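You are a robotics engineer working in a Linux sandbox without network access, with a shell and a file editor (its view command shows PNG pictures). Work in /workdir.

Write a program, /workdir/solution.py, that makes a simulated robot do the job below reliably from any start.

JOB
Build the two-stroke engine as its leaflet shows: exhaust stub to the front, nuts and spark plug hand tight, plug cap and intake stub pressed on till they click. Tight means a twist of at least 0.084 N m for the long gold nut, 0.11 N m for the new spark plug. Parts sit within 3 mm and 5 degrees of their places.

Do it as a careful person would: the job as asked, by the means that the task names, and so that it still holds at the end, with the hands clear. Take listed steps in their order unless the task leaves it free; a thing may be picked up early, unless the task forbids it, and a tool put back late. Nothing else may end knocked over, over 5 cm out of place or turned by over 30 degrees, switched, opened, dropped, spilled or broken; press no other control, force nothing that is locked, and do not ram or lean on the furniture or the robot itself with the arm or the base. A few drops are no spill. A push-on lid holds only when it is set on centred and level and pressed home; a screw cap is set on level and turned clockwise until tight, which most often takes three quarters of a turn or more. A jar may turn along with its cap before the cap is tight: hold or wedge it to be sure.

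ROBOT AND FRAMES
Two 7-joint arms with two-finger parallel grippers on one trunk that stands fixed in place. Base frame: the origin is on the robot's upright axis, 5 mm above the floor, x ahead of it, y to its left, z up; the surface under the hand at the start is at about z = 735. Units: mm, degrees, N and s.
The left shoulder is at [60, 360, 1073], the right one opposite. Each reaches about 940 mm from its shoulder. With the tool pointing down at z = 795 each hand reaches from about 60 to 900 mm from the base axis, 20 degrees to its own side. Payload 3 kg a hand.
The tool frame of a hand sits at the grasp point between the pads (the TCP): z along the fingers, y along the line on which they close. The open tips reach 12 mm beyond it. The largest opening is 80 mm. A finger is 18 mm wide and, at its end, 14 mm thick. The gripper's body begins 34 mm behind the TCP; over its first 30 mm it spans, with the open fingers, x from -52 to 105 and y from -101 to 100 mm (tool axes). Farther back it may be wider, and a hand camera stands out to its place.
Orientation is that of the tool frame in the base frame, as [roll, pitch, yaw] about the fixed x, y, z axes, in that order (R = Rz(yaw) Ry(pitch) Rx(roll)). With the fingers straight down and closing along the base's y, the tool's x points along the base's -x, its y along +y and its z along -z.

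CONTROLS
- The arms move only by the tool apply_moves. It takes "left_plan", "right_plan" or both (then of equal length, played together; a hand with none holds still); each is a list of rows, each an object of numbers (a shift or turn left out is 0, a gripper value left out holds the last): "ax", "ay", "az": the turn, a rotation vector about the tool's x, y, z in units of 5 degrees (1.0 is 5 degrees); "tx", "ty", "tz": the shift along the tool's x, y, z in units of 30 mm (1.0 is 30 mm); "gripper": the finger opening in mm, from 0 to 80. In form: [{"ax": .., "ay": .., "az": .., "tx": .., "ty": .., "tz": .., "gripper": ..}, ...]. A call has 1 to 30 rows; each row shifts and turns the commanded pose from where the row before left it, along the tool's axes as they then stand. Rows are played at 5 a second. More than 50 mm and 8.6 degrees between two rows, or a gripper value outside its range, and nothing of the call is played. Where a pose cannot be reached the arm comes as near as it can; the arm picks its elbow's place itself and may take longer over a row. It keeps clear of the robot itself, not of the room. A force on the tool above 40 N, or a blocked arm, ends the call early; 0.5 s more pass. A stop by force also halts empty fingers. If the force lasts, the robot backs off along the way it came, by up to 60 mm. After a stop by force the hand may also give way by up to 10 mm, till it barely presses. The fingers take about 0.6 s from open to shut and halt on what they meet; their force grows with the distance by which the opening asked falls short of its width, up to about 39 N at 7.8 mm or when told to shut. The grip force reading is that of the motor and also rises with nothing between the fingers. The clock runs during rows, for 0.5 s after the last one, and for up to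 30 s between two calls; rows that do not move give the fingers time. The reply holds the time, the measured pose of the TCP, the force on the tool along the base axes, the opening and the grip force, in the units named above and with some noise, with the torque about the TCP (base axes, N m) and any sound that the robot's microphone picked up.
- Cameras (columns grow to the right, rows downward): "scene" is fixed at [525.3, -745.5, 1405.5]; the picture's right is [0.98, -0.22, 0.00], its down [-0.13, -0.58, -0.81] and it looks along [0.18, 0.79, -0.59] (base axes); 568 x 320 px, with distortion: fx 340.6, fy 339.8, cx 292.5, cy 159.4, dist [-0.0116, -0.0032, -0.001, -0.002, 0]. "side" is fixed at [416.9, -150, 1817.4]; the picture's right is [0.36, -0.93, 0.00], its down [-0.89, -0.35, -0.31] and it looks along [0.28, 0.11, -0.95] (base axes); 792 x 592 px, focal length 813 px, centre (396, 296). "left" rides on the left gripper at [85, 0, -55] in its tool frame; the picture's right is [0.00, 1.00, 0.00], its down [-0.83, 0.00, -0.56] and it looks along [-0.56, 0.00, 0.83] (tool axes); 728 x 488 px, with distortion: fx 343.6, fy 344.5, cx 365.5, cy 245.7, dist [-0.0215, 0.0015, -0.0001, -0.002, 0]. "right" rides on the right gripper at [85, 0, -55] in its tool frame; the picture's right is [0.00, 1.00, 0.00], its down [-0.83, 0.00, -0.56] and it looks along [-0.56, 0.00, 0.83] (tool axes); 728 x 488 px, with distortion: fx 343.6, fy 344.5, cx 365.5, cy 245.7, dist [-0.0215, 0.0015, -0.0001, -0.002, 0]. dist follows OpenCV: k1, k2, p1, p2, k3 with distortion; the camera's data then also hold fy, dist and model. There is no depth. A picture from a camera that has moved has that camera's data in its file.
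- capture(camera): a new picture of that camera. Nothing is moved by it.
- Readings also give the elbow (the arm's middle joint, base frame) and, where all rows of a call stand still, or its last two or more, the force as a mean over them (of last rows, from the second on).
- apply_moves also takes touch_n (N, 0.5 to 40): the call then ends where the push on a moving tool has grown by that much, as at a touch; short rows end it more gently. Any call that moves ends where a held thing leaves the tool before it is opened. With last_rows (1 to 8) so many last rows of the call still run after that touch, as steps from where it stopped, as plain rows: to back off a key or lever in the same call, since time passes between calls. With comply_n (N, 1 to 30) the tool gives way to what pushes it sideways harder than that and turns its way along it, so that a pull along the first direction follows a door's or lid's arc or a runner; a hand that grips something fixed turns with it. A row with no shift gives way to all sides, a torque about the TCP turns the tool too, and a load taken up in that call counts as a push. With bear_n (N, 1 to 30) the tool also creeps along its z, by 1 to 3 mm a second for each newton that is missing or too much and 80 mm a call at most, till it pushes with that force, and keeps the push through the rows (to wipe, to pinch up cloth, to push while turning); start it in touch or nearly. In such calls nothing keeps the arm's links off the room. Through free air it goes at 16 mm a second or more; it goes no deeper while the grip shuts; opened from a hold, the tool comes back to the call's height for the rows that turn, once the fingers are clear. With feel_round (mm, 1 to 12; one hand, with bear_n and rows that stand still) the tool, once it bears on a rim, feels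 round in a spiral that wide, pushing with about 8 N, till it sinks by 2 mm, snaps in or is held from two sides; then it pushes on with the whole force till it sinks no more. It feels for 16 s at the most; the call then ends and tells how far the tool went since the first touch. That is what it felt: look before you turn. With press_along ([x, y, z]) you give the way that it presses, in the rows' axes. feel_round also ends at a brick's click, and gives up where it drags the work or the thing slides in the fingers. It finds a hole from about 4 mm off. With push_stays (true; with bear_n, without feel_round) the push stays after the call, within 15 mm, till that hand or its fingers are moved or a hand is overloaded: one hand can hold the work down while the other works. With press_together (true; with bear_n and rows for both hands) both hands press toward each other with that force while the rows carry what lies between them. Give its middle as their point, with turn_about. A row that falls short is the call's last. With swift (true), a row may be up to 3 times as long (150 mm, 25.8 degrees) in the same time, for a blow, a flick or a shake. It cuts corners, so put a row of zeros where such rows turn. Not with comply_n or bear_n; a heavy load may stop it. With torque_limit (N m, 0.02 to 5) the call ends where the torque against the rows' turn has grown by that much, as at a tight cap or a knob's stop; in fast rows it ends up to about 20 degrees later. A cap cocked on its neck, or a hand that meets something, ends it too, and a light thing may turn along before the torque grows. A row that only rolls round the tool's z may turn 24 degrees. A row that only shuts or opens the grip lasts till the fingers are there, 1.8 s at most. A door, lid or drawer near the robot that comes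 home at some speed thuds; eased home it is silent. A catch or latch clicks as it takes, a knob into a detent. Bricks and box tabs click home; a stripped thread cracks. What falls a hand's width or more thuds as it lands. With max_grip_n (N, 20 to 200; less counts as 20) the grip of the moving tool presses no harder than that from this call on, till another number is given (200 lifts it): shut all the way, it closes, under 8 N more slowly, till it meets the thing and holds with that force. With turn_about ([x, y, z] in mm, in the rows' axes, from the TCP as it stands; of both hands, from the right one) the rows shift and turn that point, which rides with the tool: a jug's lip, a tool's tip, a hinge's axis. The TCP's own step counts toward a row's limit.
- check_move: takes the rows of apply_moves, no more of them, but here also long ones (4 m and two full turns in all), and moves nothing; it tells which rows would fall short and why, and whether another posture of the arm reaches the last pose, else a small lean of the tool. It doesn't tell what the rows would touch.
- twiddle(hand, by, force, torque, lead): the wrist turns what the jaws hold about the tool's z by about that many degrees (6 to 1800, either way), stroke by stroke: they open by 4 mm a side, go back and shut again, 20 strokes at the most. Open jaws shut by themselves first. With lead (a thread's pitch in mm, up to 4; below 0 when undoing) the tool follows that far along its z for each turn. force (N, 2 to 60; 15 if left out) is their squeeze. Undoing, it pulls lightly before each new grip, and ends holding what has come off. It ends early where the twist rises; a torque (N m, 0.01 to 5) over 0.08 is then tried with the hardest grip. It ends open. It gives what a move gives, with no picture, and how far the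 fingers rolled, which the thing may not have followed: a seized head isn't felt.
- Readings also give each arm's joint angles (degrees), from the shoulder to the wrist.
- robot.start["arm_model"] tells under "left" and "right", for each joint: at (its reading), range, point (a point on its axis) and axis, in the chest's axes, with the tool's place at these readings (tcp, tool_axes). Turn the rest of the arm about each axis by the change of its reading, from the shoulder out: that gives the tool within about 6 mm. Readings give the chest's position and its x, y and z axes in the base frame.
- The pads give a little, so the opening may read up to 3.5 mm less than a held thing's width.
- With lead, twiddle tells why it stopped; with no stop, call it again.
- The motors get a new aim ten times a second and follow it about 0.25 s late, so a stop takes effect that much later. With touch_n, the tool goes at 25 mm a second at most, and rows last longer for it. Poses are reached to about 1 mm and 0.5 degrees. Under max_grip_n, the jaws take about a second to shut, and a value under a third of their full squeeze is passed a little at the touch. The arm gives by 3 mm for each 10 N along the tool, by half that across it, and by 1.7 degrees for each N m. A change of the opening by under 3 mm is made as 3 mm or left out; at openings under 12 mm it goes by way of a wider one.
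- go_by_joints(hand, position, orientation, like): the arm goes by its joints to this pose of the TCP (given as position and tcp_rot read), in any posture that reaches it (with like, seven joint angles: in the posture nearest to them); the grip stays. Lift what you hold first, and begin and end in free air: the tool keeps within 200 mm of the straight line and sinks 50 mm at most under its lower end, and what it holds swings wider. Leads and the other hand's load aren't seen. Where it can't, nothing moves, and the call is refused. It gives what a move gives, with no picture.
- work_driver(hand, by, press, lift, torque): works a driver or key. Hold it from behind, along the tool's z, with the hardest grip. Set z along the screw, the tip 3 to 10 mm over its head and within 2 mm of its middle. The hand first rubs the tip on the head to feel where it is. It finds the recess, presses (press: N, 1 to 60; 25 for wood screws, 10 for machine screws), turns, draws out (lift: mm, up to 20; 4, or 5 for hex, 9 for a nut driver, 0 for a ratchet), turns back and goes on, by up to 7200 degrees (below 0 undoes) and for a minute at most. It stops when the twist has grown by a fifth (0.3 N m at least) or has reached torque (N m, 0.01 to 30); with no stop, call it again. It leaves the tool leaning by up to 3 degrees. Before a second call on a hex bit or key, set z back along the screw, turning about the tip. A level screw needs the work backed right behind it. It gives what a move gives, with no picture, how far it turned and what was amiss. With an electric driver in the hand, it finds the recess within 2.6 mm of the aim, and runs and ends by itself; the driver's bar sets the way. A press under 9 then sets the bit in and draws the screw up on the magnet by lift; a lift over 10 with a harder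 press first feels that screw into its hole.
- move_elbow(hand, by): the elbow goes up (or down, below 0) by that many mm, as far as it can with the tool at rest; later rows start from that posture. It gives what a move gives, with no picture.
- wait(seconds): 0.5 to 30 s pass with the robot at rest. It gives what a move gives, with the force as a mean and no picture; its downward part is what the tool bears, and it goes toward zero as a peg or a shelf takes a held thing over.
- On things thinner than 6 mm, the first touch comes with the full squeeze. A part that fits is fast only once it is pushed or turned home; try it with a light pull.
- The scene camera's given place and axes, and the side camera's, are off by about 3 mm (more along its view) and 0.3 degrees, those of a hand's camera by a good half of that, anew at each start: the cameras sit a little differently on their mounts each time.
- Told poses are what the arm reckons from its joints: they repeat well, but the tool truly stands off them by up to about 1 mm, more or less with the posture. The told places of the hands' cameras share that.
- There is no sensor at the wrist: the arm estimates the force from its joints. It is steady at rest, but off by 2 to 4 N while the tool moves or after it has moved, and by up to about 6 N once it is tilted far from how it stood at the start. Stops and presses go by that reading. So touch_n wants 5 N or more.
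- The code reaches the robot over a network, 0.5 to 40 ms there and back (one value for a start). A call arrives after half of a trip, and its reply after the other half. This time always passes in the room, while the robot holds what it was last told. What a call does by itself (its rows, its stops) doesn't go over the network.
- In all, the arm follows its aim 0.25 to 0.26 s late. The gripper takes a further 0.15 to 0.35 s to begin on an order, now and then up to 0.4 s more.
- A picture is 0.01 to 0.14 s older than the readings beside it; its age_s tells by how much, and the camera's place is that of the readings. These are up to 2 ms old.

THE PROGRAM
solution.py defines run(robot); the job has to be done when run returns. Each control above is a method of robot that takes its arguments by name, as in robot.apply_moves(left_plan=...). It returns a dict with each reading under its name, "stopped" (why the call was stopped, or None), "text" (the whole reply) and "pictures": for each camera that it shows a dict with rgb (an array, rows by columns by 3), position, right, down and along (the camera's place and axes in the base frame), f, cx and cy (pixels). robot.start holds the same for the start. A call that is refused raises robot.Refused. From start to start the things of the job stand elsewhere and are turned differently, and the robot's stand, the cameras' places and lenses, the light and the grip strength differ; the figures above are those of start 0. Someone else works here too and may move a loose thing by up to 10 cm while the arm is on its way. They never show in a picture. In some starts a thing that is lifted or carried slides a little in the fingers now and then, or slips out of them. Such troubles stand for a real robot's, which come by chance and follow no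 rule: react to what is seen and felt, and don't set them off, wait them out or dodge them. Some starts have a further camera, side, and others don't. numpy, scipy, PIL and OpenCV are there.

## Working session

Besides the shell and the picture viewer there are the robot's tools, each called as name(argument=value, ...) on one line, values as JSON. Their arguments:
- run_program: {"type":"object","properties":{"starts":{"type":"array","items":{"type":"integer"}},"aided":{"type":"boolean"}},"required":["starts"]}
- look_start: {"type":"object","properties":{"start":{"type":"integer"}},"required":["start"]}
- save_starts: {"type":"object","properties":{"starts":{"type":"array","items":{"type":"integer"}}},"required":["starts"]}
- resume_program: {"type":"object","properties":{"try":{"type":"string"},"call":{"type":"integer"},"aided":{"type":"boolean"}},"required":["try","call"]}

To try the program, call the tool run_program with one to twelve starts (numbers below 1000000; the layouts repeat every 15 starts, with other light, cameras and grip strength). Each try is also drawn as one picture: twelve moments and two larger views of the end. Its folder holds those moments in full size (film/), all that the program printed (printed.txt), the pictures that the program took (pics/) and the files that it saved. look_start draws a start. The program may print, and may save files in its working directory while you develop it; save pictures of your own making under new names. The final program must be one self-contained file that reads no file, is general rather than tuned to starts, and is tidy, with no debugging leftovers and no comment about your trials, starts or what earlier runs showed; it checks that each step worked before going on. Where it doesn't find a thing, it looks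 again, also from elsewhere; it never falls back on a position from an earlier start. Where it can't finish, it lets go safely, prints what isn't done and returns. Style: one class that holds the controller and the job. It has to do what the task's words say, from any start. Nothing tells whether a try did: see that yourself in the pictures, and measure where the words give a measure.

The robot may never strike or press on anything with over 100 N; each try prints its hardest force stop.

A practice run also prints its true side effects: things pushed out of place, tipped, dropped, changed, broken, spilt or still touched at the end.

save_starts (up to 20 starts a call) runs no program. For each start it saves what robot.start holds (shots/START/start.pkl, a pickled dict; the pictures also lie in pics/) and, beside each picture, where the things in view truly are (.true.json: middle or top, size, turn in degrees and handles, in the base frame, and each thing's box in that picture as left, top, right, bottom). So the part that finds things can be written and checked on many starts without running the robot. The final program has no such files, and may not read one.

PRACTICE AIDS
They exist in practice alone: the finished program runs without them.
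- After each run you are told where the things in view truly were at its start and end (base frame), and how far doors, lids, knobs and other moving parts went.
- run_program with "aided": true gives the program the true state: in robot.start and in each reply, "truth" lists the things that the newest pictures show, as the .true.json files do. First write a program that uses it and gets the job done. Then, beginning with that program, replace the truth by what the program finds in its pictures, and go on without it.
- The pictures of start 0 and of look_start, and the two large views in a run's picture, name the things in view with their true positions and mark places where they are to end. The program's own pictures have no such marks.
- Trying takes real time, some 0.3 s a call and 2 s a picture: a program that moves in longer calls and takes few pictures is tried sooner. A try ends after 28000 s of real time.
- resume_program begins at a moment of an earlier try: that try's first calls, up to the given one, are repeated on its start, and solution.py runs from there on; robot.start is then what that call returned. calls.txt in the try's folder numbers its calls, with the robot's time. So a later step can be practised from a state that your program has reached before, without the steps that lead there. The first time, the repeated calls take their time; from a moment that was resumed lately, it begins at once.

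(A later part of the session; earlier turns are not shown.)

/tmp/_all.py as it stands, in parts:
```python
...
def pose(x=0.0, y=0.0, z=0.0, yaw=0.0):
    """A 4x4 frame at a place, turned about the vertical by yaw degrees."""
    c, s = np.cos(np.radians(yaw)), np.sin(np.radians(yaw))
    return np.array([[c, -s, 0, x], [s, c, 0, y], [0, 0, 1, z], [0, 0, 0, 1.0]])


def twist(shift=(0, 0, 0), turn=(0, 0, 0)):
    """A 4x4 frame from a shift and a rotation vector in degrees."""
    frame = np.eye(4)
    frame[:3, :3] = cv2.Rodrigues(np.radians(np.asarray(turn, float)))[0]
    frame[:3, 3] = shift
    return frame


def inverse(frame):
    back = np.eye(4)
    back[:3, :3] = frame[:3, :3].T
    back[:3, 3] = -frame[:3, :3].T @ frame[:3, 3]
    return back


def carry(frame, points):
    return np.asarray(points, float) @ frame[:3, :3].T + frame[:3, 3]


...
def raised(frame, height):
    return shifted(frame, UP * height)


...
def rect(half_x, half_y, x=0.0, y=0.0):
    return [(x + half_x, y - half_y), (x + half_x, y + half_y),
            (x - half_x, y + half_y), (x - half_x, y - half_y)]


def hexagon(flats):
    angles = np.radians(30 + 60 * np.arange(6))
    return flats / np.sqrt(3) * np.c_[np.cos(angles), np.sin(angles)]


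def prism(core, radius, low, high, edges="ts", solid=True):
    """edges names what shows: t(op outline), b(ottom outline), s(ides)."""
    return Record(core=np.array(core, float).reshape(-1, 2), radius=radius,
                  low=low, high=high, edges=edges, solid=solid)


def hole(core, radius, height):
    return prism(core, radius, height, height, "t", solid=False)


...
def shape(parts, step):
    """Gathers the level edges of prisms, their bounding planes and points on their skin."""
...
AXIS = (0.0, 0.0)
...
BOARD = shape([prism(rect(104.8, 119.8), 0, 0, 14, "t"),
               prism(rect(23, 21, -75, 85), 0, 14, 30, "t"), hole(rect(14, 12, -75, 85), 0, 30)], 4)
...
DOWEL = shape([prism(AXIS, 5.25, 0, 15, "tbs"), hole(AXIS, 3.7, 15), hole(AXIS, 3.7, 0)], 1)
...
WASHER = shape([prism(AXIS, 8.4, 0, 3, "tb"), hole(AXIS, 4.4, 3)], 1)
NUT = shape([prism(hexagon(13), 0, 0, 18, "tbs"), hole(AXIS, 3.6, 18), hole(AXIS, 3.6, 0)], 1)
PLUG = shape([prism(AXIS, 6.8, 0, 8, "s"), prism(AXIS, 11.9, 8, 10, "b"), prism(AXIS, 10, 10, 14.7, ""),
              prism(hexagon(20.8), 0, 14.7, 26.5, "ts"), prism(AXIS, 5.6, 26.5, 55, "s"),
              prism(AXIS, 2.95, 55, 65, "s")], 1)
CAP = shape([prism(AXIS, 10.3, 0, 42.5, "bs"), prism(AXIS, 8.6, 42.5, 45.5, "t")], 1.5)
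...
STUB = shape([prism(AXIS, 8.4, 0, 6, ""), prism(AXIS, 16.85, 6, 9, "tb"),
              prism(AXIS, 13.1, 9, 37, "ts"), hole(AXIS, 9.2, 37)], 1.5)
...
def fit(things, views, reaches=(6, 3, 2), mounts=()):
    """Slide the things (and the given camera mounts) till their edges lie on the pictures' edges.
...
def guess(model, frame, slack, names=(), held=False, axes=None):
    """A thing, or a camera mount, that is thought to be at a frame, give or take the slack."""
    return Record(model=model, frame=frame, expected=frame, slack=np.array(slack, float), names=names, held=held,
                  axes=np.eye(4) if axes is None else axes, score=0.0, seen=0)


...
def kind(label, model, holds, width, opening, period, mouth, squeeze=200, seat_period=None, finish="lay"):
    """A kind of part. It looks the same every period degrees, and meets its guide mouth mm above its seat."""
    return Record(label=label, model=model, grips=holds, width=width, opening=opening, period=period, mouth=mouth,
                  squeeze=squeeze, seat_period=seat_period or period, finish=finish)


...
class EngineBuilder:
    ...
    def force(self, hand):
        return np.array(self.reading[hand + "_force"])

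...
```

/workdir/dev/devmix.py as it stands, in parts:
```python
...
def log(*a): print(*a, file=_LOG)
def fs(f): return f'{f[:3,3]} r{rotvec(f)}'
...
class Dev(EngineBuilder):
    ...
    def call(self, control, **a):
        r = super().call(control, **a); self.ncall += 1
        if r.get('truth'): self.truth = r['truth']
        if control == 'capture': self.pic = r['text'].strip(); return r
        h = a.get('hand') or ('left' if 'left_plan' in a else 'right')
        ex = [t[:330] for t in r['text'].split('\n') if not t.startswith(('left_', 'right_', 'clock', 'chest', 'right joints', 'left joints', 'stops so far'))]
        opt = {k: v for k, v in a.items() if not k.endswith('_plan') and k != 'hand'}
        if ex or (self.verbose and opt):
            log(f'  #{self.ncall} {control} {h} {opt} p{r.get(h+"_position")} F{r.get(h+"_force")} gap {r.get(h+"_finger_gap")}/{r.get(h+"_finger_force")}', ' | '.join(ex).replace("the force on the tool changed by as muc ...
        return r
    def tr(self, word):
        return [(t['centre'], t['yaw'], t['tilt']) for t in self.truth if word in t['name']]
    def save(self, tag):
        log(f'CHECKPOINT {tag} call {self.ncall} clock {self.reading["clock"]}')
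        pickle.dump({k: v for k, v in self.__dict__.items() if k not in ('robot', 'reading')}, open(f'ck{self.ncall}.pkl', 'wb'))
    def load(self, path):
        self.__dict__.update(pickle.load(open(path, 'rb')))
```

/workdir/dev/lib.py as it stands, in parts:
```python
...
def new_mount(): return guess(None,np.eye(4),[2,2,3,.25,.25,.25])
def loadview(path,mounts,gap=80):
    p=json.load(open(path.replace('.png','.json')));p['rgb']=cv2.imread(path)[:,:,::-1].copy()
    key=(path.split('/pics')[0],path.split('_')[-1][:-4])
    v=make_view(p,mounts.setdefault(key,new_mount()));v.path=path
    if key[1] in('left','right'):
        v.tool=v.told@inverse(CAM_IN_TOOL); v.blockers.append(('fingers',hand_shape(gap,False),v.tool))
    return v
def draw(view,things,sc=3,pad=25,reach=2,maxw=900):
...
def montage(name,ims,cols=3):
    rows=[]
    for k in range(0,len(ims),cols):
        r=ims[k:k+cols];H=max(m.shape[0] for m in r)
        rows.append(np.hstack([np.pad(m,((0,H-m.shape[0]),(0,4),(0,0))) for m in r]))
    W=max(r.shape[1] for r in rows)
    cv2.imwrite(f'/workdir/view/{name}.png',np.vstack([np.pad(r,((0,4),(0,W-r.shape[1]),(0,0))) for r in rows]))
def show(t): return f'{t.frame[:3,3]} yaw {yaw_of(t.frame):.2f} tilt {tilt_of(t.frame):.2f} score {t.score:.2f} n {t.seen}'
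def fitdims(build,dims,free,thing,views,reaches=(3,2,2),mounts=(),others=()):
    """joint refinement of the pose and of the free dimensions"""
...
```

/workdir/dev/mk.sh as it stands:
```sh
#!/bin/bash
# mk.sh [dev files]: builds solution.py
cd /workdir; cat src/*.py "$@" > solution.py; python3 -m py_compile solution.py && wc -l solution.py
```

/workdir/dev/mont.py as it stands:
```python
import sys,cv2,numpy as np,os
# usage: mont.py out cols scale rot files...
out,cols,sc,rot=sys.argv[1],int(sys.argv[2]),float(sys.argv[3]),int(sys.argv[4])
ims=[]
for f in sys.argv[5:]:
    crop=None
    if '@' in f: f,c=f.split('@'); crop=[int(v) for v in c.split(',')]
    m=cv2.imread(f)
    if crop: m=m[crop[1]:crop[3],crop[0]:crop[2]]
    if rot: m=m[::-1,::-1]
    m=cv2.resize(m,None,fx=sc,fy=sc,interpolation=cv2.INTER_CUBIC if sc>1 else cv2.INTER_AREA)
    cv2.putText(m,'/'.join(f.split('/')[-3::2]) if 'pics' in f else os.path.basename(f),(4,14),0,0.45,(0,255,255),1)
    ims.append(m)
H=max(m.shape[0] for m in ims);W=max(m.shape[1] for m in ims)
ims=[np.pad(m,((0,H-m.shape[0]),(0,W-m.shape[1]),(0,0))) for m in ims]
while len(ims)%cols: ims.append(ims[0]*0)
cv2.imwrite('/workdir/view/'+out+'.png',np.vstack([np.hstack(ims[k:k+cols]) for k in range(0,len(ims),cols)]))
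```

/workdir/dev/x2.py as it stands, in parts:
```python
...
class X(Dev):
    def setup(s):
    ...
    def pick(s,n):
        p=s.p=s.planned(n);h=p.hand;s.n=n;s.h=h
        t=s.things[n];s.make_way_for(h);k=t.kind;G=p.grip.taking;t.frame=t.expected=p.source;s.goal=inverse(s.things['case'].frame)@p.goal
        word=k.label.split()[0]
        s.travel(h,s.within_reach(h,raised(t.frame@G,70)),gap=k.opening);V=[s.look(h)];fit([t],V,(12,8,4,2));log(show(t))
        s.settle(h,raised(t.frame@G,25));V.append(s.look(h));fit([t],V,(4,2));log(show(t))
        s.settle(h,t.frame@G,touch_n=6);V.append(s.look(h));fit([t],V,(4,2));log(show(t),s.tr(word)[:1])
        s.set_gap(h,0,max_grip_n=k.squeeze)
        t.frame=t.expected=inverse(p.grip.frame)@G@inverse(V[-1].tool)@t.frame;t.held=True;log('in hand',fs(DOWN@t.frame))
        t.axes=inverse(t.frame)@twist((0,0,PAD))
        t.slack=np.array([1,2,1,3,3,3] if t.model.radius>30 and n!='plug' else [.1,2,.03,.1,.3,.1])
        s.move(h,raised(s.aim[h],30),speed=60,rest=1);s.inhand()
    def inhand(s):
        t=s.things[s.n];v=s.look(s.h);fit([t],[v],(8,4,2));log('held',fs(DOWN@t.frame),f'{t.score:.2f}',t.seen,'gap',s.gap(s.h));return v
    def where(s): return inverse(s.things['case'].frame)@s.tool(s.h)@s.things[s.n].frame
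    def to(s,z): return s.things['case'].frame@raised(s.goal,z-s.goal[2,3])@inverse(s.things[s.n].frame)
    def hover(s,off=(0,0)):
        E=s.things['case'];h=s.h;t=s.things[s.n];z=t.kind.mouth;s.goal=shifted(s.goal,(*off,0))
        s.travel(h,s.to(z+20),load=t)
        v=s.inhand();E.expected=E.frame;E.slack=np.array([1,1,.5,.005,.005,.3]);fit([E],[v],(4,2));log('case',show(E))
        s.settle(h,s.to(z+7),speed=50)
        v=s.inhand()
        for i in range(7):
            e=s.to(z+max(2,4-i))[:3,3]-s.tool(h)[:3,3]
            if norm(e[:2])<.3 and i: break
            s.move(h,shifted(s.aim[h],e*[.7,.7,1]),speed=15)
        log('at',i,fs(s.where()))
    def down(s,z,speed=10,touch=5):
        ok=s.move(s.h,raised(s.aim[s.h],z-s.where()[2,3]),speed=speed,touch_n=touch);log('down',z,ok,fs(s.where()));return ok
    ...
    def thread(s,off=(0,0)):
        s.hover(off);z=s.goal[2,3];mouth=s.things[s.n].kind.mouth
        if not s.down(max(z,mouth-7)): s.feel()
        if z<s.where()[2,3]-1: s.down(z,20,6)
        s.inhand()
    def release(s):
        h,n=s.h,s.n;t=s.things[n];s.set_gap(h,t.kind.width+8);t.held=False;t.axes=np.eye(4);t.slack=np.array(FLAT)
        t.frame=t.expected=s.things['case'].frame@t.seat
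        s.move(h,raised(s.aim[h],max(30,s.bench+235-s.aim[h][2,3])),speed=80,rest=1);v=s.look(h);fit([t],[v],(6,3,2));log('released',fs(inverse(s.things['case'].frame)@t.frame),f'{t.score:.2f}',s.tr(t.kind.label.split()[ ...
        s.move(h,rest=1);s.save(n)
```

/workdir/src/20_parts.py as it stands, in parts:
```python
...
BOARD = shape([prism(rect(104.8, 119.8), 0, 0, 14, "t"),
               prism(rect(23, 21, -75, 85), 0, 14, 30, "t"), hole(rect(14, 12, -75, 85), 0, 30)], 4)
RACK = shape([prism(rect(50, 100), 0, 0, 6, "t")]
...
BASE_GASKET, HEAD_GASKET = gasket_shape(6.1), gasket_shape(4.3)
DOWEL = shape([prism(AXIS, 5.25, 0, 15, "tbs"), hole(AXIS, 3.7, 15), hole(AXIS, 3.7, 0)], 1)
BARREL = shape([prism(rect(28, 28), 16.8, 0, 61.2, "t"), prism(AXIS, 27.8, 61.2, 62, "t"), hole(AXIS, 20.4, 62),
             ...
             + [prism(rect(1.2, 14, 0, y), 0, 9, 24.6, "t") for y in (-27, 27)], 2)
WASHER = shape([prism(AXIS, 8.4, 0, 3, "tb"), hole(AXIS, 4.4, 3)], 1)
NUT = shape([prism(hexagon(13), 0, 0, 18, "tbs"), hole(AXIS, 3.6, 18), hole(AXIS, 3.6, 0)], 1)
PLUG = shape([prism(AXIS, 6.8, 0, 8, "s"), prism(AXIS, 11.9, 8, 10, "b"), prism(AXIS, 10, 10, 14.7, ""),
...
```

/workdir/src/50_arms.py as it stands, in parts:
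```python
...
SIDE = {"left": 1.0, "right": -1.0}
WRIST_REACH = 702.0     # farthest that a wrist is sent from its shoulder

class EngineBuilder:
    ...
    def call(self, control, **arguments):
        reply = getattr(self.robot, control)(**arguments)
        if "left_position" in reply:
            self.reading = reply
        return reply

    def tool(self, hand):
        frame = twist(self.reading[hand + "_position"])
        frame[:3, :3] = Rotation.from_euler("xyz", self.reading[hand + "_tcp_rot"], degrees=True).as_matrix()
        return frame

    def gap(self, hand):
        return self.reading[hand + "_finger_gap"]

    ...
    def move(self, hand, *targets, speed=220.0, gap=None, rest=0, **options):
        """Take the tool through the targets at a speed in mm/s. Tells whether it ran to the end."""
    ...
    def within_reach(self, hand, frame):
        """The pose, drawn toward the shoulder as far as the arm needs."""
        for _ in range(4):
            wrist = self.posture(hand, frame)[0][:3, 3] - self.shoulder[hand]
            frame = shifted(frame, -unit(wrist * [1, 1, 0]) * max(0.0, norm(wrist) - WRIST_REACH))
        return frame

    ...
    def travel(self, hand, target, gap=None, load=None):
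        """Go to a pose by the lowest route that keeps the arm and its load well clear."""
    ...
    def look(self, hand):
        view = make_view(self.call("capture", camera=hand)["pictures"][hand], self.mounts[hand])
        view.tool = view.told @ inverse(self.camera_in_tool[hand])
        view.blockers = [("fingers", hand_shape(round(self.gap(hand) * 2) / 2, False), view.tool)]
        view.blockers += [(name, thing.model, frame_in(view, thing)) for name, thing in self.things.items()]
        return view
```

View /workdir/view/a.png

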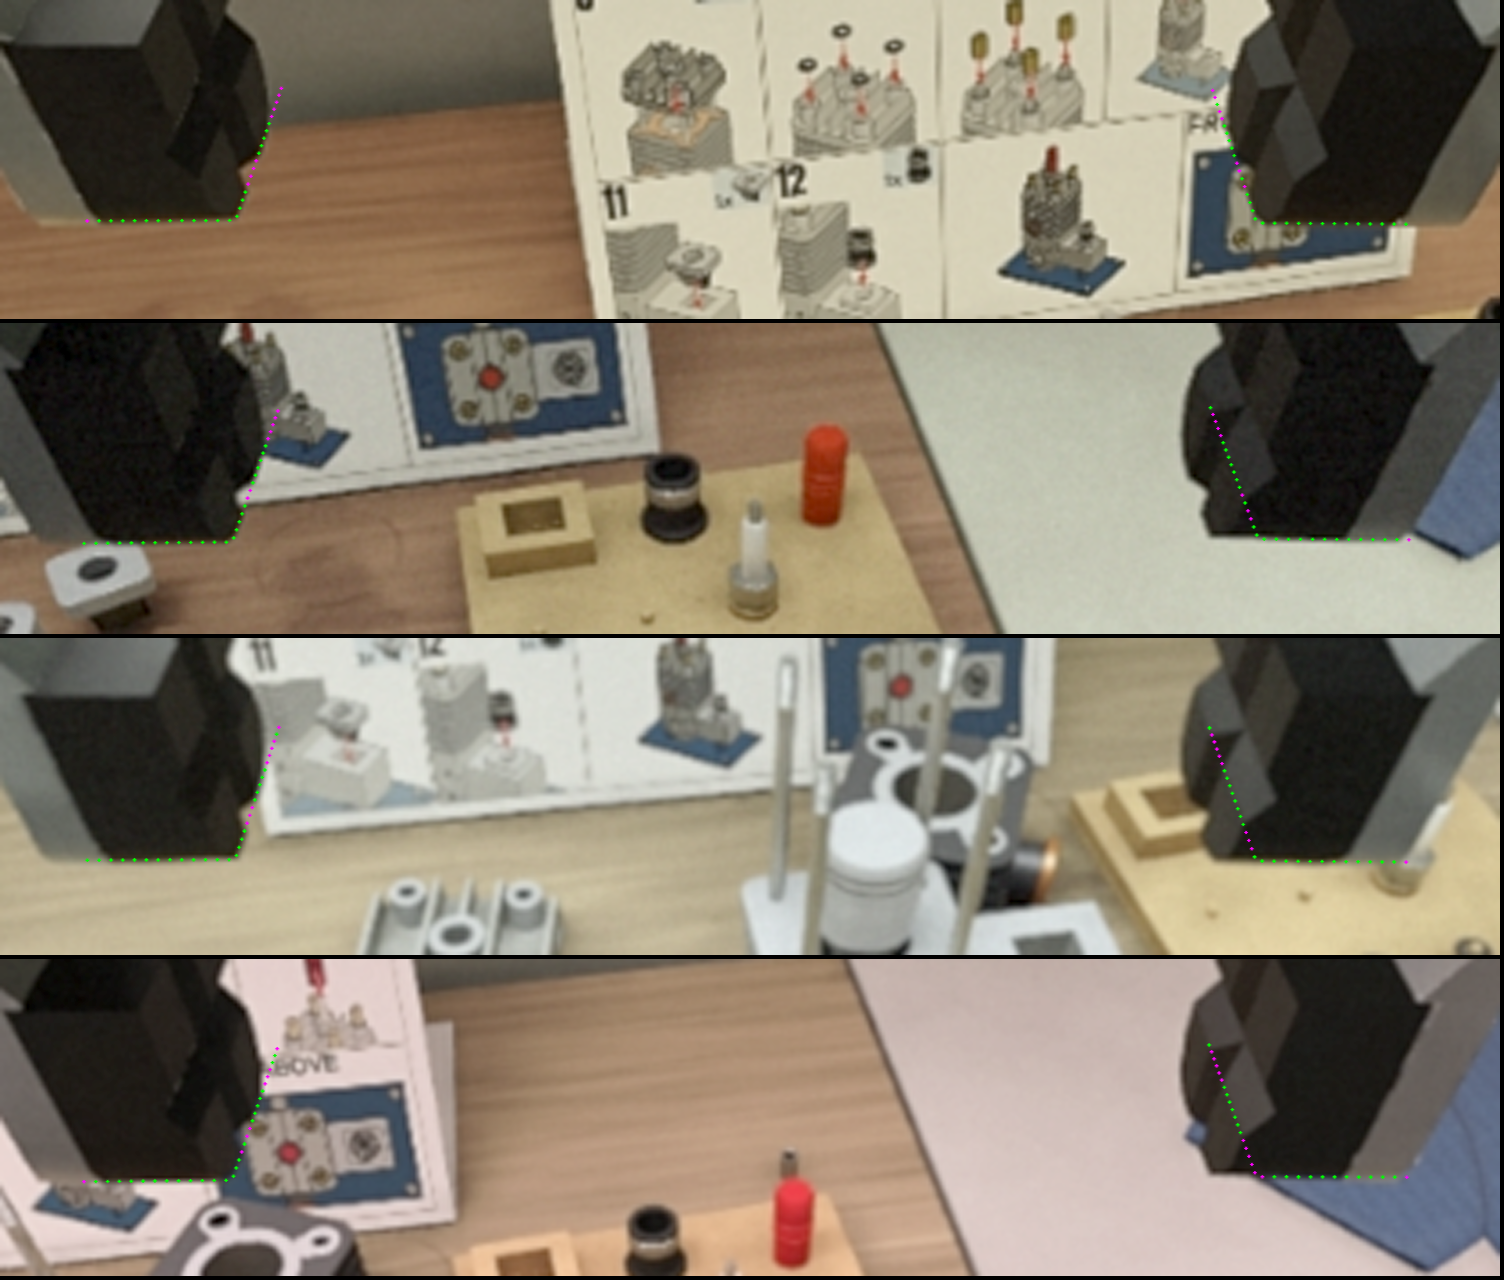

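```bash
cd /workdir && cat > /tmp/t7.py <<'E'
exec(open('/workdir/dev/lib.py').read())
m=new_mount();m.frame=twist((1.17,-2.21,.61),(-.1,-.24,.18));V=[]
for n in (280,284,287,309,311,314,338,342,345,370,372,374):
    try: v=loadview(f'/workdir/runs/008_start0/pics/{n:03d}_right.png',{},28)
    except Exception as e: print(n,e);continue
    v.mount=m;V.append(v)
B=pose(774.2,-245.4,735.4,-78);FL=[3,3,1.5,.05,.05,3];RN=[3,3,1.5,.05,.05,.01]
b=guess(BOARD,B,FL);N=[guess(NUT,B@pose(-75+50*i,-92,14),FL) for i in (1,2,3)]
pl=guess(PLUG,B@pose(25,20,6.3),FL);cp=guess(CAP,B@pose(72,75,14),RN);st=guess(STUB,B@pose(0,85,9),RN);w=guess(WASHER,B@pose(75,-40,23),RN)
T=[b,pl,cp,st,w]+N
fit(T,V,(6,4,2,2),[v.sway for v in V])
for t in T: print(carry(inverse(b.frame),t.frame[:3,3]),show(t))
ims=[]
for t,vs in ((w,(9,10,11)),(N[0],(1,2,4)),(pl,(1,2,5)),(cp,(1,2,9)),(st,(0,2,8)),):
    for i in vs: ims.append(draw(V[i],[t],5,pad=8,maxw=330))
ims.append(draw(V[0],[b],2,maxw=700))
montage('a',ims,6)
E
python3 /tmp/t7.py
```

```text
[0. 0. 0.] [ 774.34 -245.23  735.41] yaw -78.31 tilt 0.07 score 0.76 n 1763
[25.2  19.95  6.76] [ 798.99 -265.87  742.13] yaw -77.98 tilt 0.12 score 0.89 n 1633
[72.3  75.37 14.36] [ 862.81 -300.77  749.64] yaw -78.00 tilt 0.05 score 0.87 n 608
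[ 0.26 85.04  8.86] [ 857.68 -228.26  744.18] yaw -78.00 tilt 0.05 score 0.78 n 825
[ 75.25 -39.94  22.61] [ 750.49 -327.02  758.01] yaw -78.00 tilt 0.01 score 0.57 n 799
[-24.51 -91.87  14.35] [ 679.42 -239.85  749.87] yaw -78.26 tilt 0.09 score 0.83 n 1506
[ 25.4  -91.88  14.33] [ 689.53 -288.73  749.82] yaw -78.22 tilt 0.05 score 0.82 n 1239
[ 75.25 -91.89  14.36] [ 699.62 -337.55  749.82] yaw -78.66 tilt 0.05 score 0.86 n 948
```

View /workdir/view/a.png

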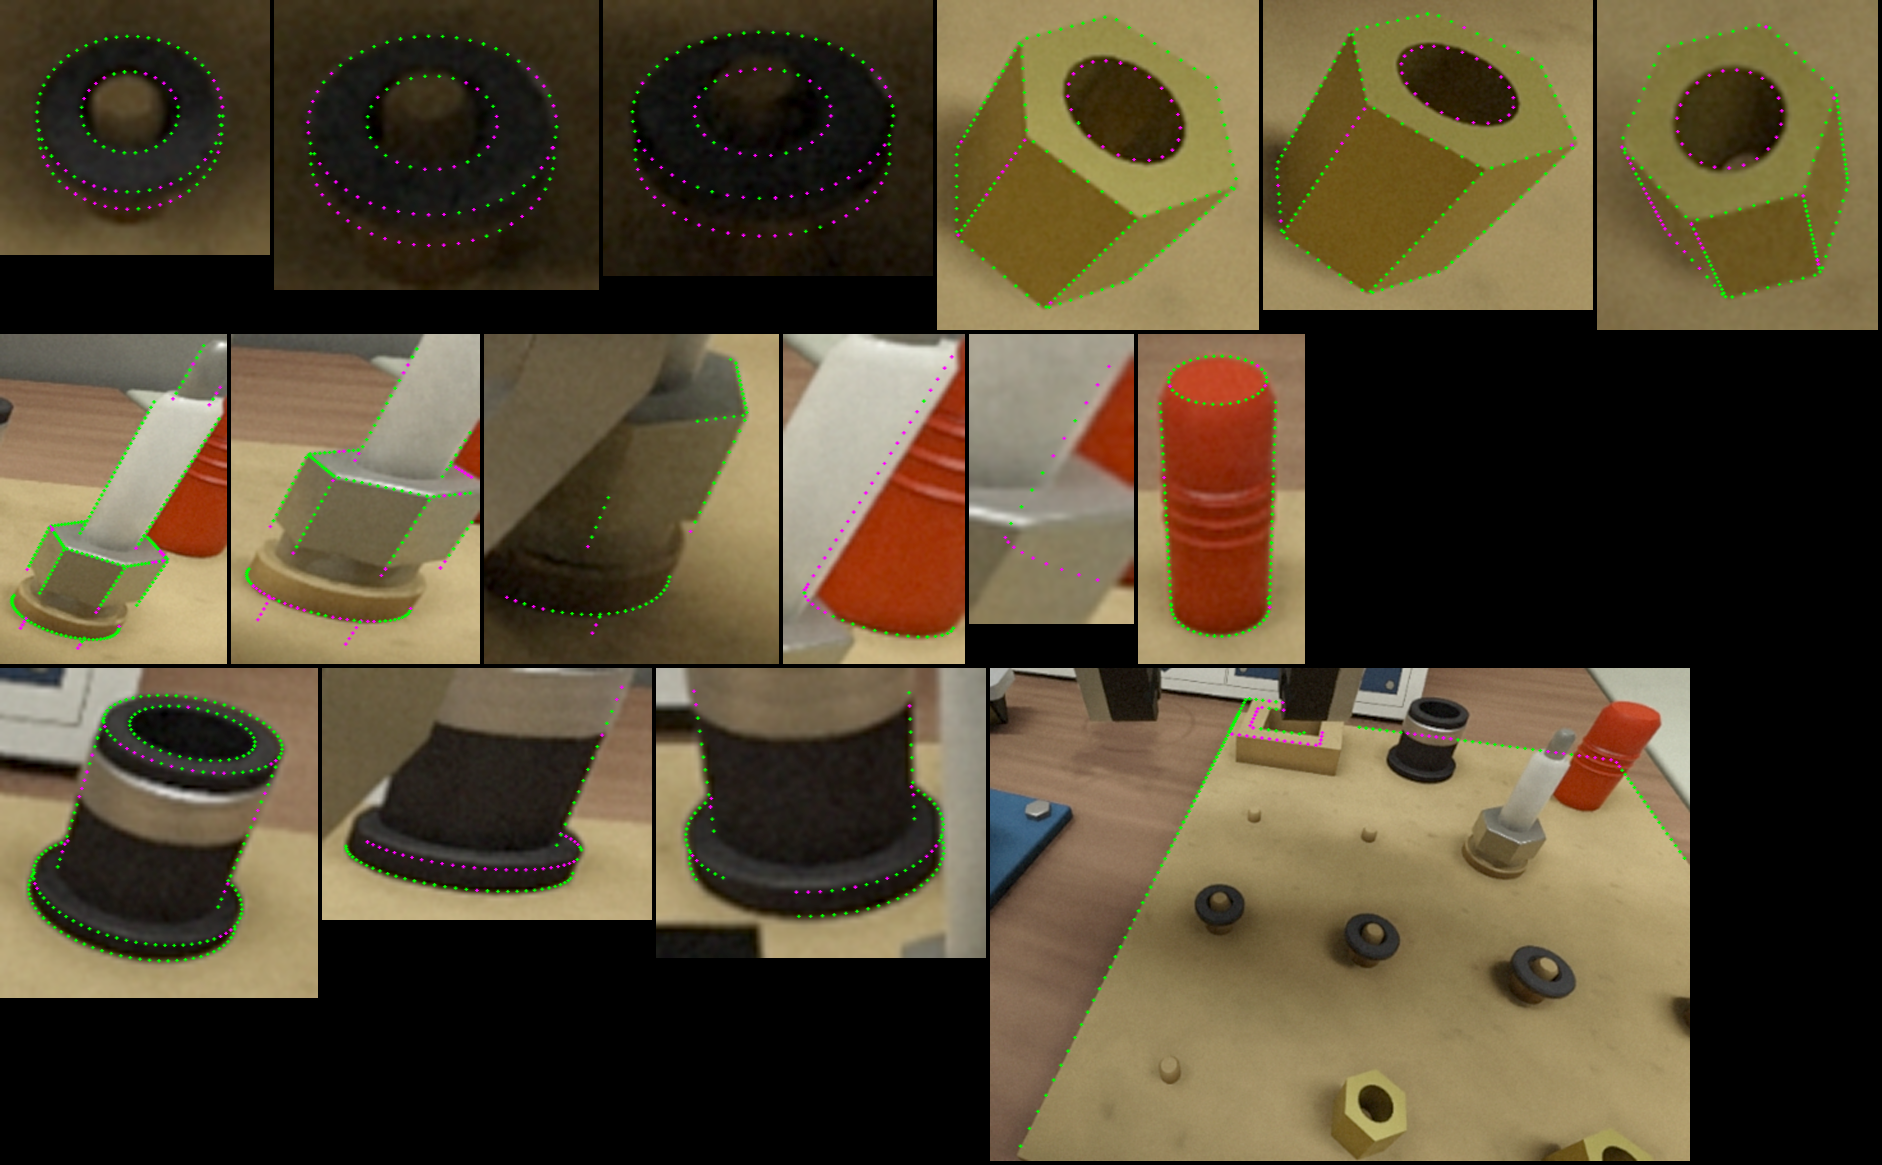

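```bash
cd /workdir && head -12 /tmp/t7.py > /tmp/t8.py && cat >> /tmp/t8.py <<'E'
def build(d): return shape([prism(AXIS, d.R, d.lo, 3-d.lo, "tb"), hole(AXIS, d.r, 3-d.lo)], 1)
D=dict(R=8.4,r=4.4,lo=.3);fitdims(build,D,list(D),w,V[3:])
def build(d): return shape([prism(hexagon(d.F), 0, 0, d.h, "tbs"), hole(AXIS, d.r, d.h)], 1)
D=dict(F=13,h=18,r=3.8);fitdims(build,D,list(D),N[0],V)
def build(d): return shape([prism(rect(d.a,d.b), 0, 14, d.h, "tbs"), hole(rect(d.c,d.d), 0, d.h)], 1.5)
n=guess(None,b.frame@pose(-70,80),[5,5,.01,.01,.01,.01])
D=dict(a=24,b=22,h=30,c=15,d=13);fitdims(build,D,list(D),n,V,(8,5,3,2));print(carry(inverse(b.frame),n.frame[:3,3]))
m=new_mount();m.frame=twist((-.18,1.51,.72),(.13,.03,-.31));V=[]
for r,n in ((8,121),(8,123),(8,125),(6,41),(6,43),(6,46)):
    v=loadview(f'/workdir/runs/00{r}_start0/pics/{n:03d}_left.png',{},20 if r==8 else 30);v.mount=m;V.append(v)
d0=guess(DOWEL,pose(782,155.6,734.6),RN)
def build(d): return shape([prism(AXIS, d.R, d.lo, 15-d.lo, "tbs"), hole(AXIS, d.r, d.h)], 1)
D=dict(R=5.25,r=3.7,lo=.1,h=15);fitdims(build,D,list(D)[:3],d0,V)
E
python3 /tmp/t8.py | tail -9
```

```text
{'R': 8.41, 'r': 4.17, 'lo': 0.63}
[ 750.4  -327.01  758.65] yaw -78.00 tilt 0.01 score 0.76 n 790
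{'F': 13.04, 'h': 17.99, 'r': 3.83}
[ 679.43 -239.84  749.89] yaw -78.27 tilt 0.10 score 0.91 n 1514
{'a': 25.95, 'b': 22.04, 'h': 29.69, 'c': 14.38, 'd': 12.05}
[ 844.24 -161.4   735.4 ] yaw -78.31 tilt 0.07 score 0.94 n 1925
[-67.93  85.44   0.04]
{'R': 5.34, 'r': 3.96, 'lo': 0.24}
[782.03 155.77 734.72] yaw 0.00 tilt 0.03 score 0.75 n 641
```

```bash
cd /workdir && python3 - <<'E'
p='src/20_parts.py';s=open(p).read()
s=s.replace('WASHER = shape([prism(AXIS, 8.4, 0, 3, "tb"), hole(AXIS, 4.4, 3)], 1)','WASHER = shape([prism(AXIS, 8.4, 0.55, 2.45, "tb"), hole(AXIS, 4.2, 2.45), hole(AXIS, 4.2, 0.55)], 1)')
s=s.replace('hole(AXIS, 3.6, 18), hole(AXIS, 3.6, 0)','hole(AXIS, 3.83, 18), hole(AXIS, 3.83, 0)')
s=s.replace('prism(rect(23, 21, -75, 85), 0, 14, 30, "t"), hole(rect(14, 12, -75, 85), 0, 30)','prism(rect(26, 22, -68, 85.2), 0, 14, 29.7, "t"), hole(rect(14.3, 12, -68, 85.2), 0, 29.7)')
s=s.replace('prism(AXIS, 5.25, 0, 15, "tbs"), hole(AXIS, 3.7, 15), hole(AXIS, 3.7, 0)','prism(AXIS, 5.35, 0.2, 14.8, "tbs"), hole(AXIS, 3.95, 14.9), hole(AXIS, 3.95, 0.1)')
open(p,'w').write(s)
p='src/50_arms.py';s=open(p).read()
s=s.replace('WRIST_REACH = 702.0','WRIST_REACH = 713.0')
open(p,'w').write(s)
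p='dev/x2.py';s=open(p).read()
s=s.replace("[.1,2,.03,.1,.3,.1]","[.01,2,.01,.01,.02,.1]").replace("s.travel(h,s.to(z+20),load=t)\n","s.travel(h,s.to(z+20),load=t)\n        if s.gap(h)<3: raise SystemExit('LOST')\n")
s=s.replace("word=k.label.split()[0]","word=n[0]=='n' and 'nut' or k.label.split()[-1]").replace("s.tr(t.kind.label.split()[0])","s.tr(t.kind.label.split()[-1])")
s=s.replace("s.within_reach(h,raised(t.frame@G,70))","s.within_reach(h,raised(t.frame@G,70)@twist((-35,0,0)))")
s+='''    def from006(s):
        s.setup();old=pickle.load(open('/workdir/runs/006_start0/ck208.pkl','rb'));s.ncall=208
        s.mounts['right'].frame=twist((1.17,-2.21,.61),(-.1,-.24,.18));s.mounts['left'].frame=twist((-.18,1.51,.72),(.13,.03,-.31))
        for n in ('d1','green','barrel','copper','head'): t=s.things[n];t.frame=s.things['case'].frame@t.seat
    def tw(s,**k):
        r=s.call('twiddle',hand=s.h,**k);s.aim[s.h]=s.tool(s.h);log('   z',s.where()[2,3],'M',r[s.h+'_moment'],'clock',r['clock'],'rot',r[s.h+'_tcp_rot'])
'''
open(p,'w').write(s)
p='dev/devmix.py';s=open(p).read()
s=s.replace("if ex or (self.verbose and opt):","if ex or (self.verbose and opt and list(opt)!=['touch_n']):")
open(p,'w').write(s)
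E
cat > dev/r.py <<'E'
def run(robot):
    s=X(robot);s.from006()
    s.pick('w1');s.thread();s.release()
    s.pick('n1');s.hover();s.down(185);s.inhand();s.move(s.h,rest=1);s.save('nut down')
    s.tw(by=360,lead=1.0,force=15);s.look(s.h);log(s.tr('nut'))
    s.tw(by=1800,lead=1.0,force=15,torque=0.1);s.look(s.h);log(s.tr('nut'));s.move(s.h,rest=1);s.save('tw')
E
dev/mk.sh dev/devmix.py dev/x2.py dev/r.py
```

```text
833 solution.py
```

resume_program(try="006_start0", call=208, aided=true)

```text
start 0: the program crashed; ended at 257 s after 0 calls; force stops 1, the hardest at 44 N; side effects: none; picture: runs/009_start0/film.png
truly, at the start (base frame, mm): green base gasket middle [594.0, 343.0, 752.0], turned -70.0 degrees; copper head gasket middle [698.0, 380.0, 752.0], turned -70.0 degrees; finned cylinder barrel middle [515.0, 138.0, 766.0], turned 10.0 degrees; small finned head middle [654.0, 212.0, 748.0], turned -102.0 degrees; hollow dowel middle [782.0, 155.0, 743.0], turned 56.0 degrees; hollow dowel middle [763.0, -50.0, 743.0], turned 81.0 degrees; thick black washer middle [719.0, -180.0, 760.0], turned -78.0 degrees; thick black washer middle [730.0, -229.0, 760.0], turned -78.0 degrees; thick black washer middle [740.0, -278.0, 760.0], turned -78.0 degrees; thick black washer middle [751.0, -327.0, 760.0], turned -78.0 degrees; reed valve middle [804.0, 37.0, 752.0], turned -60.0 degrees; long gold nut middle [668.0, -191.0, 758.0], turned -78.0 degrees; long gold nut middle [679.0, -240.0, 758.0], turned -78.0 degrees; long gold nut middle [689.0, -289.0, 758.0], turned -78.0 degrees; long gold nut middle [700.0, -338.0, 758.0], turned -78.0 degrees; new spark plug middle [799.0, -265.0, 774.0], turned -78.0 degrees
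truly, at the end (base frame, mm): green base gasket middle [672.0, 43.0, 828.0], turned -80.0 degrees; copper head gasket middle [671.0, 42.0, 891.0], turned -82.0 degrees; finned cylinder barrel middle [662.0, 41.0, 860.0], turned -81.0 degrees; small finned head middle [671.0, 43.0, 905.0], turned -81.0 degrees; hollow dowel middle [639.0, 66.0, 830.0], turned 53.0 degrees; hollow dowel middle [763.0, -50.0, 743.0], turned 81.0 degrees; thick black washer middle [719.0, -180.0, 760.0], turned -78.0 degrees; thick black washer middle [730.0, -229.0, 760.0], turned -78.0 degrees; thick black washer middle [740.0, -278.0, 760.0], turned -78.0 degrees; thick black washer middle [751.0, -327.0, 760.0], turned -78.0 degrees; reed valve middle [804.0, 37.0, 752.0], turned -60.0 degrees; long gold nut middle [668.0, -191.0, 758.0], turned -78.0 degrees; long gold nut middle [679.0, -240.0, 758.0], turned -78.0 degrees; long gold nut middle [689.0, -289.0, 758.0], turned -78.0 degrees; long gold nut middle [700.0, -338.0, 758.0], turned -78.0 degrees; new spark plug middle [799.0, -265.0, 774.0], turned -78.0 degrees
Traceback (most recent call last):
  File "solution.py", line 829, in run
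    s=X(robot);s.from006()
               ~~~~~~~~~^^
  File "solution.py", line 823, in from006
    s.setup();old=pickle.load(open('/workdir/runs/006_start0/ck208.pkl','rb'));s.ncall=208
    ~~~~~~~^^
  File "solution.py", line 752, in setup
    s.read_start(); s.bench=735.
    ~~~~~~~~~~~~^^
  File "solution.py", line 674, in read_start
    told = make_view(start["pictures"][hand], self.mounts[hand]).told
                     ~~~~~~~~~~~~~~~~~^^^^^^
KeyError: 'left'
```

```bash
cd /workdir; R=$(ls -d runs/* | tail -1); echo $R; cat $R/log.txt | cut -c1-520; tail -5 $R/calls.txt | cut -c1-200
```

```text
runs/009_start0
204 254.5 s apply_moves
205 255.2 s apply_moves
206 256.7 s apply_moves
207 256.7 s capture
208 257.4 s apply_moves
```

```bash
cd /workdir && python3 - <<'E'
p='dev/x2.py';s=open(p).read()
s=s.replace("s.setup();old=pickle.load(open('/workdir/runs/006_start0/ck208.pkl','rb'));s.ncall=208","r,rd=s.robot,s.reading;s.robot=Record(start=pickle.load(open('/workdir/shots/0/start.pkl','rb')));s.reading=s.robot.start;s.setup();s.robot,s.reading=r,rd;s.ncall=208")
open(p,'w').write(s)
E
dev/mk.sh dev/devmix.py dev/x2.py dev/r.py
```

```text
833 solution.py
```

resume_program(try="006_start0", call=208, aided=true)

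```text
start 0: the program ran to its end; ended at 403 s after 50 calls; force stops 0; side effects: none; picture: runs/010_start0/film.png
truly, at the start (base frame, mm): green base gasket middle [594.0, 343.0, 752.0], turned -70.0 degrees; copper head gasket middle [698.0, 380.0, 752.0], turned -70.0 degrees; finned cylinder barrel middle [515.0, 138.0, 766.0], turned 10.0 degrees; small finned head middle [654.0, 212.0, 748.0], turned -102.0 degrees; hollow dowel middle [782.0, 155.0, 743.0], turned 56.0 degrees; hollow dowel middle [763.0, -50.0, 743.0], turned 81.0 degrees; thick black washer middle [719.0, -180.0, 760.0], turned -78.0 degrees; thick black washer middle [730.0, -229.0, 760.0], turned -78.0 degrees; thick black washer middle [740.0, -278.0, 760.0], turned -78.0 degrees; thick black washer middle [751.0, -327.0, 760.0], turned -78.0 degrees; reed valve middle [804.0, 37.0, 752.0], turned -60.0 degrees; long gold nut middle [668.0, -191.0, 758.0], turned -78.0 degrees; long gold nut middle [679.0, -240.0, 758.0], turned -78.0 degrees; long gold nut middle [689.0, -289.0, 758.0], turned -78.0 degrees; long gold nut middle [700.0, -338.0, 758.0], turned -78.0 degrees; new spark plug middle [799.0, -265.0, 774.0], turned -78.0 degrees
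truly, at the end (base frame, mm): finned cylinder barrel middle [662.0, 41.0, 860.0], turned -81.0 degrees; small finned head middle [671.0, 43.0, 905.0], turned -81.0 degrees; hollow dowel middle [763.0, -50.0, 743.0], turned 81.0 degrees; thick black washer middle [719.0, -180.0, 760.0], turned -78.0 degrees; thick black washer middle [647.0, 10.0, 920.0], turned -74.0 degrees; thick black washer middle [740.0, -278.0, 760.0], turned -78.0 degrees; thick black washer middle [751.0, -327.0, 760.0], turned -78.0 degrees; reed valve middle [804.0, 37.0, 752.0], turned -60.0 degrees; long gold nut middle [668.0, -191.0, 758.0], turned -78.0 degrees; long gold nut middle [648.0, 11.0, 932.0], turned 10.0 degrees; long gold nut middle [689.0, -289.0, 758.0], turned -78.0 degrees; long gold nut middle [700.0, -338.0, 758.0], turned -78.0 degrees; new spark plug middle [799.0, -265.0, 774.0], turned -78.0 degrees; red plug cap middle [862.0, -300.0, 772.0], turned -78.0 degrees; black intake stub middle [857.0, -227.0, 761.0], turned -78.0 degrees; small parts board middle [774.0, -245.0, 750.0], turned -78.0 degrees
```

```bash
cd /workdir; R=$(ls -d runs/* | tail -1); echo $R; cat $R/log.txt | cut -c1-520; tail -5 $R/calls.txt | cut -c1-200
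```

```text
runs/010_start0
PLAN w1 right 0.20 grip [ 0.  0. 10.] r[0. 0. 0.] pick [ 729.88 -229.26  768.  ] r[ 0.  0. 27.] put [648.29  10.79 932.2 ] r[ 0.    0.   38.94] 0.5s
[ 729.4  -229.23  760.32] yaw 27.00 tilt 0.00 score 0.81 n 112
[ 730.21 -229.28  758.44] yaw 27.00 tilt 0.00 score 0.73 n 220
[ 730.29 -229.45  758.54] yaw 27.00 tilt 0.01 score 0.67 n 328 [([719.0, -180.0, 760.0], -78.0, 0)]
  #216 apply_moves right {'max_grip_n': 200} p[729.8, -229.2, 768.6] F[1.3, -1.0, -0.6] gap 14.7/38.6 
in hand [ 0.3  -0.31 -9.94] r[0.12 0.12 0.13]
held [ 0.31  0.37 -9.94] r[0.12 0.13 0.12] 0.76 74 gap 14.7
held [ 0.67  0.2  -9.92] r[0.12 0.13 0.11] 0.15 74 gap 14.7
case [671.83  42.74 735.2 ] yaw -81.35 tilt 0.00 score 0.93 n 249
held [ 0.46 -0.83 -9.93] r[0.12 0.11 0.14] 0.25 73 gap 14.7
at 3 [ 28.25 -27.9  198.98] r[ -0.17  -0.02 119.99]
  #228 apply_moves right {'touch_n': 5} p[648.2, 10.4, 937.1] F[0.5, -1.8, -0.1] gap 14.7/39.1 stopped in row 5 (right hand): TOUCH
down 190.0 False [ 28.94 -27.4  191.98] r[ -0.17  -0.02 119.99]
  #229 apply_moves right {'bear_n': 9, 'feel_round': 3, 'press_along': [-2.168404344971009e-19, 0.0034906514152236376, 0.9999939076577903]} p[647.7, 10.0, 930.9] F[2.2, -1.6, -0.6] gap 14.7/38.7 the right tool went since the first touch: [-0.2, -0.6, -0.2] | stopped in row 5 (right hand): it sank and bears again, or is held from two sides; the commanded pose is now the measured one
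felt [ 29.15 -27.85 185.78] r[  0.79  -0.29 120.29]
held [ 0.27 -2.39 -9.94] r[0.12 0.11 0.15] 0.34 65 gap 14.7
released [ 28.09 -27.7  182.99] r[ 0.   -0.    0.01] 0.69 [([719.0, -180.0, 760.0], -78.0, 0), ([647.0, 10.0, 920.0], -74.0, 0), ([740.0, -278.0, 760.0], -78.0, 0), ([751.0, -327.0, 760.0], -78.0, 0)]
CHECKPOINT w1 call 235 clock 292.8
PLAN n1 right 0.11 grip [ 0.  0. 17.] r[ 0.  0. 30.] pick [ 679.01 -240.07  766.  ] r[ 0.  0. 12.] put [648.37  10.84 940.7 ] r[ 0.    0.   38.65] 0.3s
[ 679.28 -239.9   750.  ] yaw -18.55 tilt 0.01 score 0.85 n 149
[ 679.51 -240.    749.42] yaw -17.11 tilt 0.01 score 0.78 n 297
[ 679.45 -240.21  749.63] yaw -18.41 tilt 0.02 score 0.72 n 447 [([668.0, -191.0, 758.0], -78.0, 0)]
  #242 apply_moves right {'max_grip_n': 200} p[678.7, -240.4, 766.5] F[0.5, 0.6, -0.4] gap 12.6/39.2 
in hand [  0.67   0.19 -16.88] r[  0.12  -0.02 -31.36]
held [  0.65   0.39 -16.88] r[  0.11   0.   -31.35] 0.82 85 gap 12.6
held [  0.65   0.41 -16.88] r[  0.11   0.01 -31.34] 0.94 85 gap 12.6
case [671.76  42.7  735.31] yaw -81.37 tilt 0.00 score 0.93 n 246
held [  0.63   0.39 -16.88] r[  0.1    0.05 -31.33] 0.98 85 gap 12.6
at 1 [ 27.9  -27.74 200.91] r[ 0.14  0.2  89.84]
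  #251 apply_moves right {'touch_n': 5} p[648.3, 9.6, 944.8] F[3.1, -1.0, 0.8] gap 12.6/39.2 stopped in row 6 (right hand): TOUCH
down 185 False [ 28.49 -27.82 192.61] r[ 0.14  0.2  89.74]
held [  0.46   0.42 -16.9 ] r[  0.03   0.29 -31.24] 0.96 85 gap 12.6
CHECKPOINT nut down call 253 clock 309.8
  #254 twiddle right {'by': 360, 'lead': 1.0, 'force': 15} p[649.7, 10.4, 944.1] F[0.9, 0.6, -0.6] gap 21.7/0.1 fingers rolled: 360.0 | strokes: 4
   z 191.89444616753218 M [-0.06, 0.25, -0.07] clock 337.4 rot [-179.8, 0.3, -139.9]
[([668.0, -191.0, 758.0], -78.0, 0), ([648.0, 11.0, 935.0], -50.0, 0), ([689.0, -289.0, 758.0], -78.0, 0), ([700.0, -338.0, 758.0], -78.0, 0)]
  #256 twiddle right {'by': 1800, 'lead': 1.0, 'force': 15, 'torque': 0.1} p[649.0, 10.8, 941.0] F[1.0, 0.9, -1.6] gap 21.7/0.1 fingers rolled: 1020.0 | strokes: 7
   z 188.79754102348429 M [0.04, -0.01, -0.1] clock 402.4 rot [179.9, 0.4, 99.5]
[([668.0, -191.0, 758.0], -78.0, 0), ([648.0, 11.0, 932.0], 10.0, 0), ([689.0, -289.0, 758.0], -78.0, 0), ([700.0, -338.0, 758.0], -78.0, 0)]
CHECKPOINT tw call 258 clock 403.1
254 337.4 s twiddle
255 337.4 s capture
256 402.4 s twiddle
257 402.4 s capture
258 403.1 s apply_moves
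```

```bash
cd /workdir && R=runs/010_start0; F=($(ls $R/pics/*.png | grep -v 000_|tail -17)); C=@264,240,464,390; python3 dev/mont.py a 4 2 1 ${F[3]}$C ${F[4]}$C ${F[5]}$C ${F[6]}$C ${F[12]}$C ${F[14]}$C ${F[15]}$C ${F[16]}$C
cat > dev/r.py <<'E'
def run(robot):
    s=X(robot);s.load('/workdir/runs/010_start0/ck258.pkl');log(time.ctime())
    s.tw(by=1080,lead=1.0,force=15,torque=0.1);s.look(s.h);log(s.tr('nut'),s.reading['text'],time.ctime())
    s.tw(by=60,lead=1.0,force=15,torque=0.12);s.look(s.h);log(s.tr('nut'),{k:v for k,v in s.reading.items() if k[:4] not in('left','righ','text','trut','ches')},time.ctime())
    s.release()
    s.pick('reed');s.thread();s.release();log(time.ctime())
    s.pick('stub');s.thread();s.move(s.h,rest=1);s.save('stub');log(s.tr('stub'))
    for n in range(5):
        s.move(s.h,raised(s.aim[s.h],-2),speed=5,rest=2);log(s.force(s.h),fs(s.where()))
    s.inhand();s.release();log(time.ctime())
    s.pick('plug');s.hover();s.down(170);s.inhand();s.move(s.h,rest=1);s.save('plug down');log(s.tr('plug'),time.ctime())
    s.tw(by=1080,lead=1.25,force=15,torque=0.14);s.look(s.h);log(s.tr('plug'),time.ctime())
    s.tw(by=1080,lead=1.25,force=15,torque=0.14);s.look(s.h);log(s.tr('plug'),time.ctime())
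    s.release()
    s.pick('cap');s.hover();s.down(200);s.inhand();s.move(s.h,rest=1);s.save('cap');log(s.tr('cap'))
    for n in range(6):
        s.move(s.h,raised(s.aim[s.h],-2),speed=5,rest=2);log(s.force(s.h),fs(s.where()))
    s.inhand();s.release();log(time.ctime())
E
dev/mk.sh dev/devmix.py dev/x2.py dev/r.py
```

```text
845 solution.py
```

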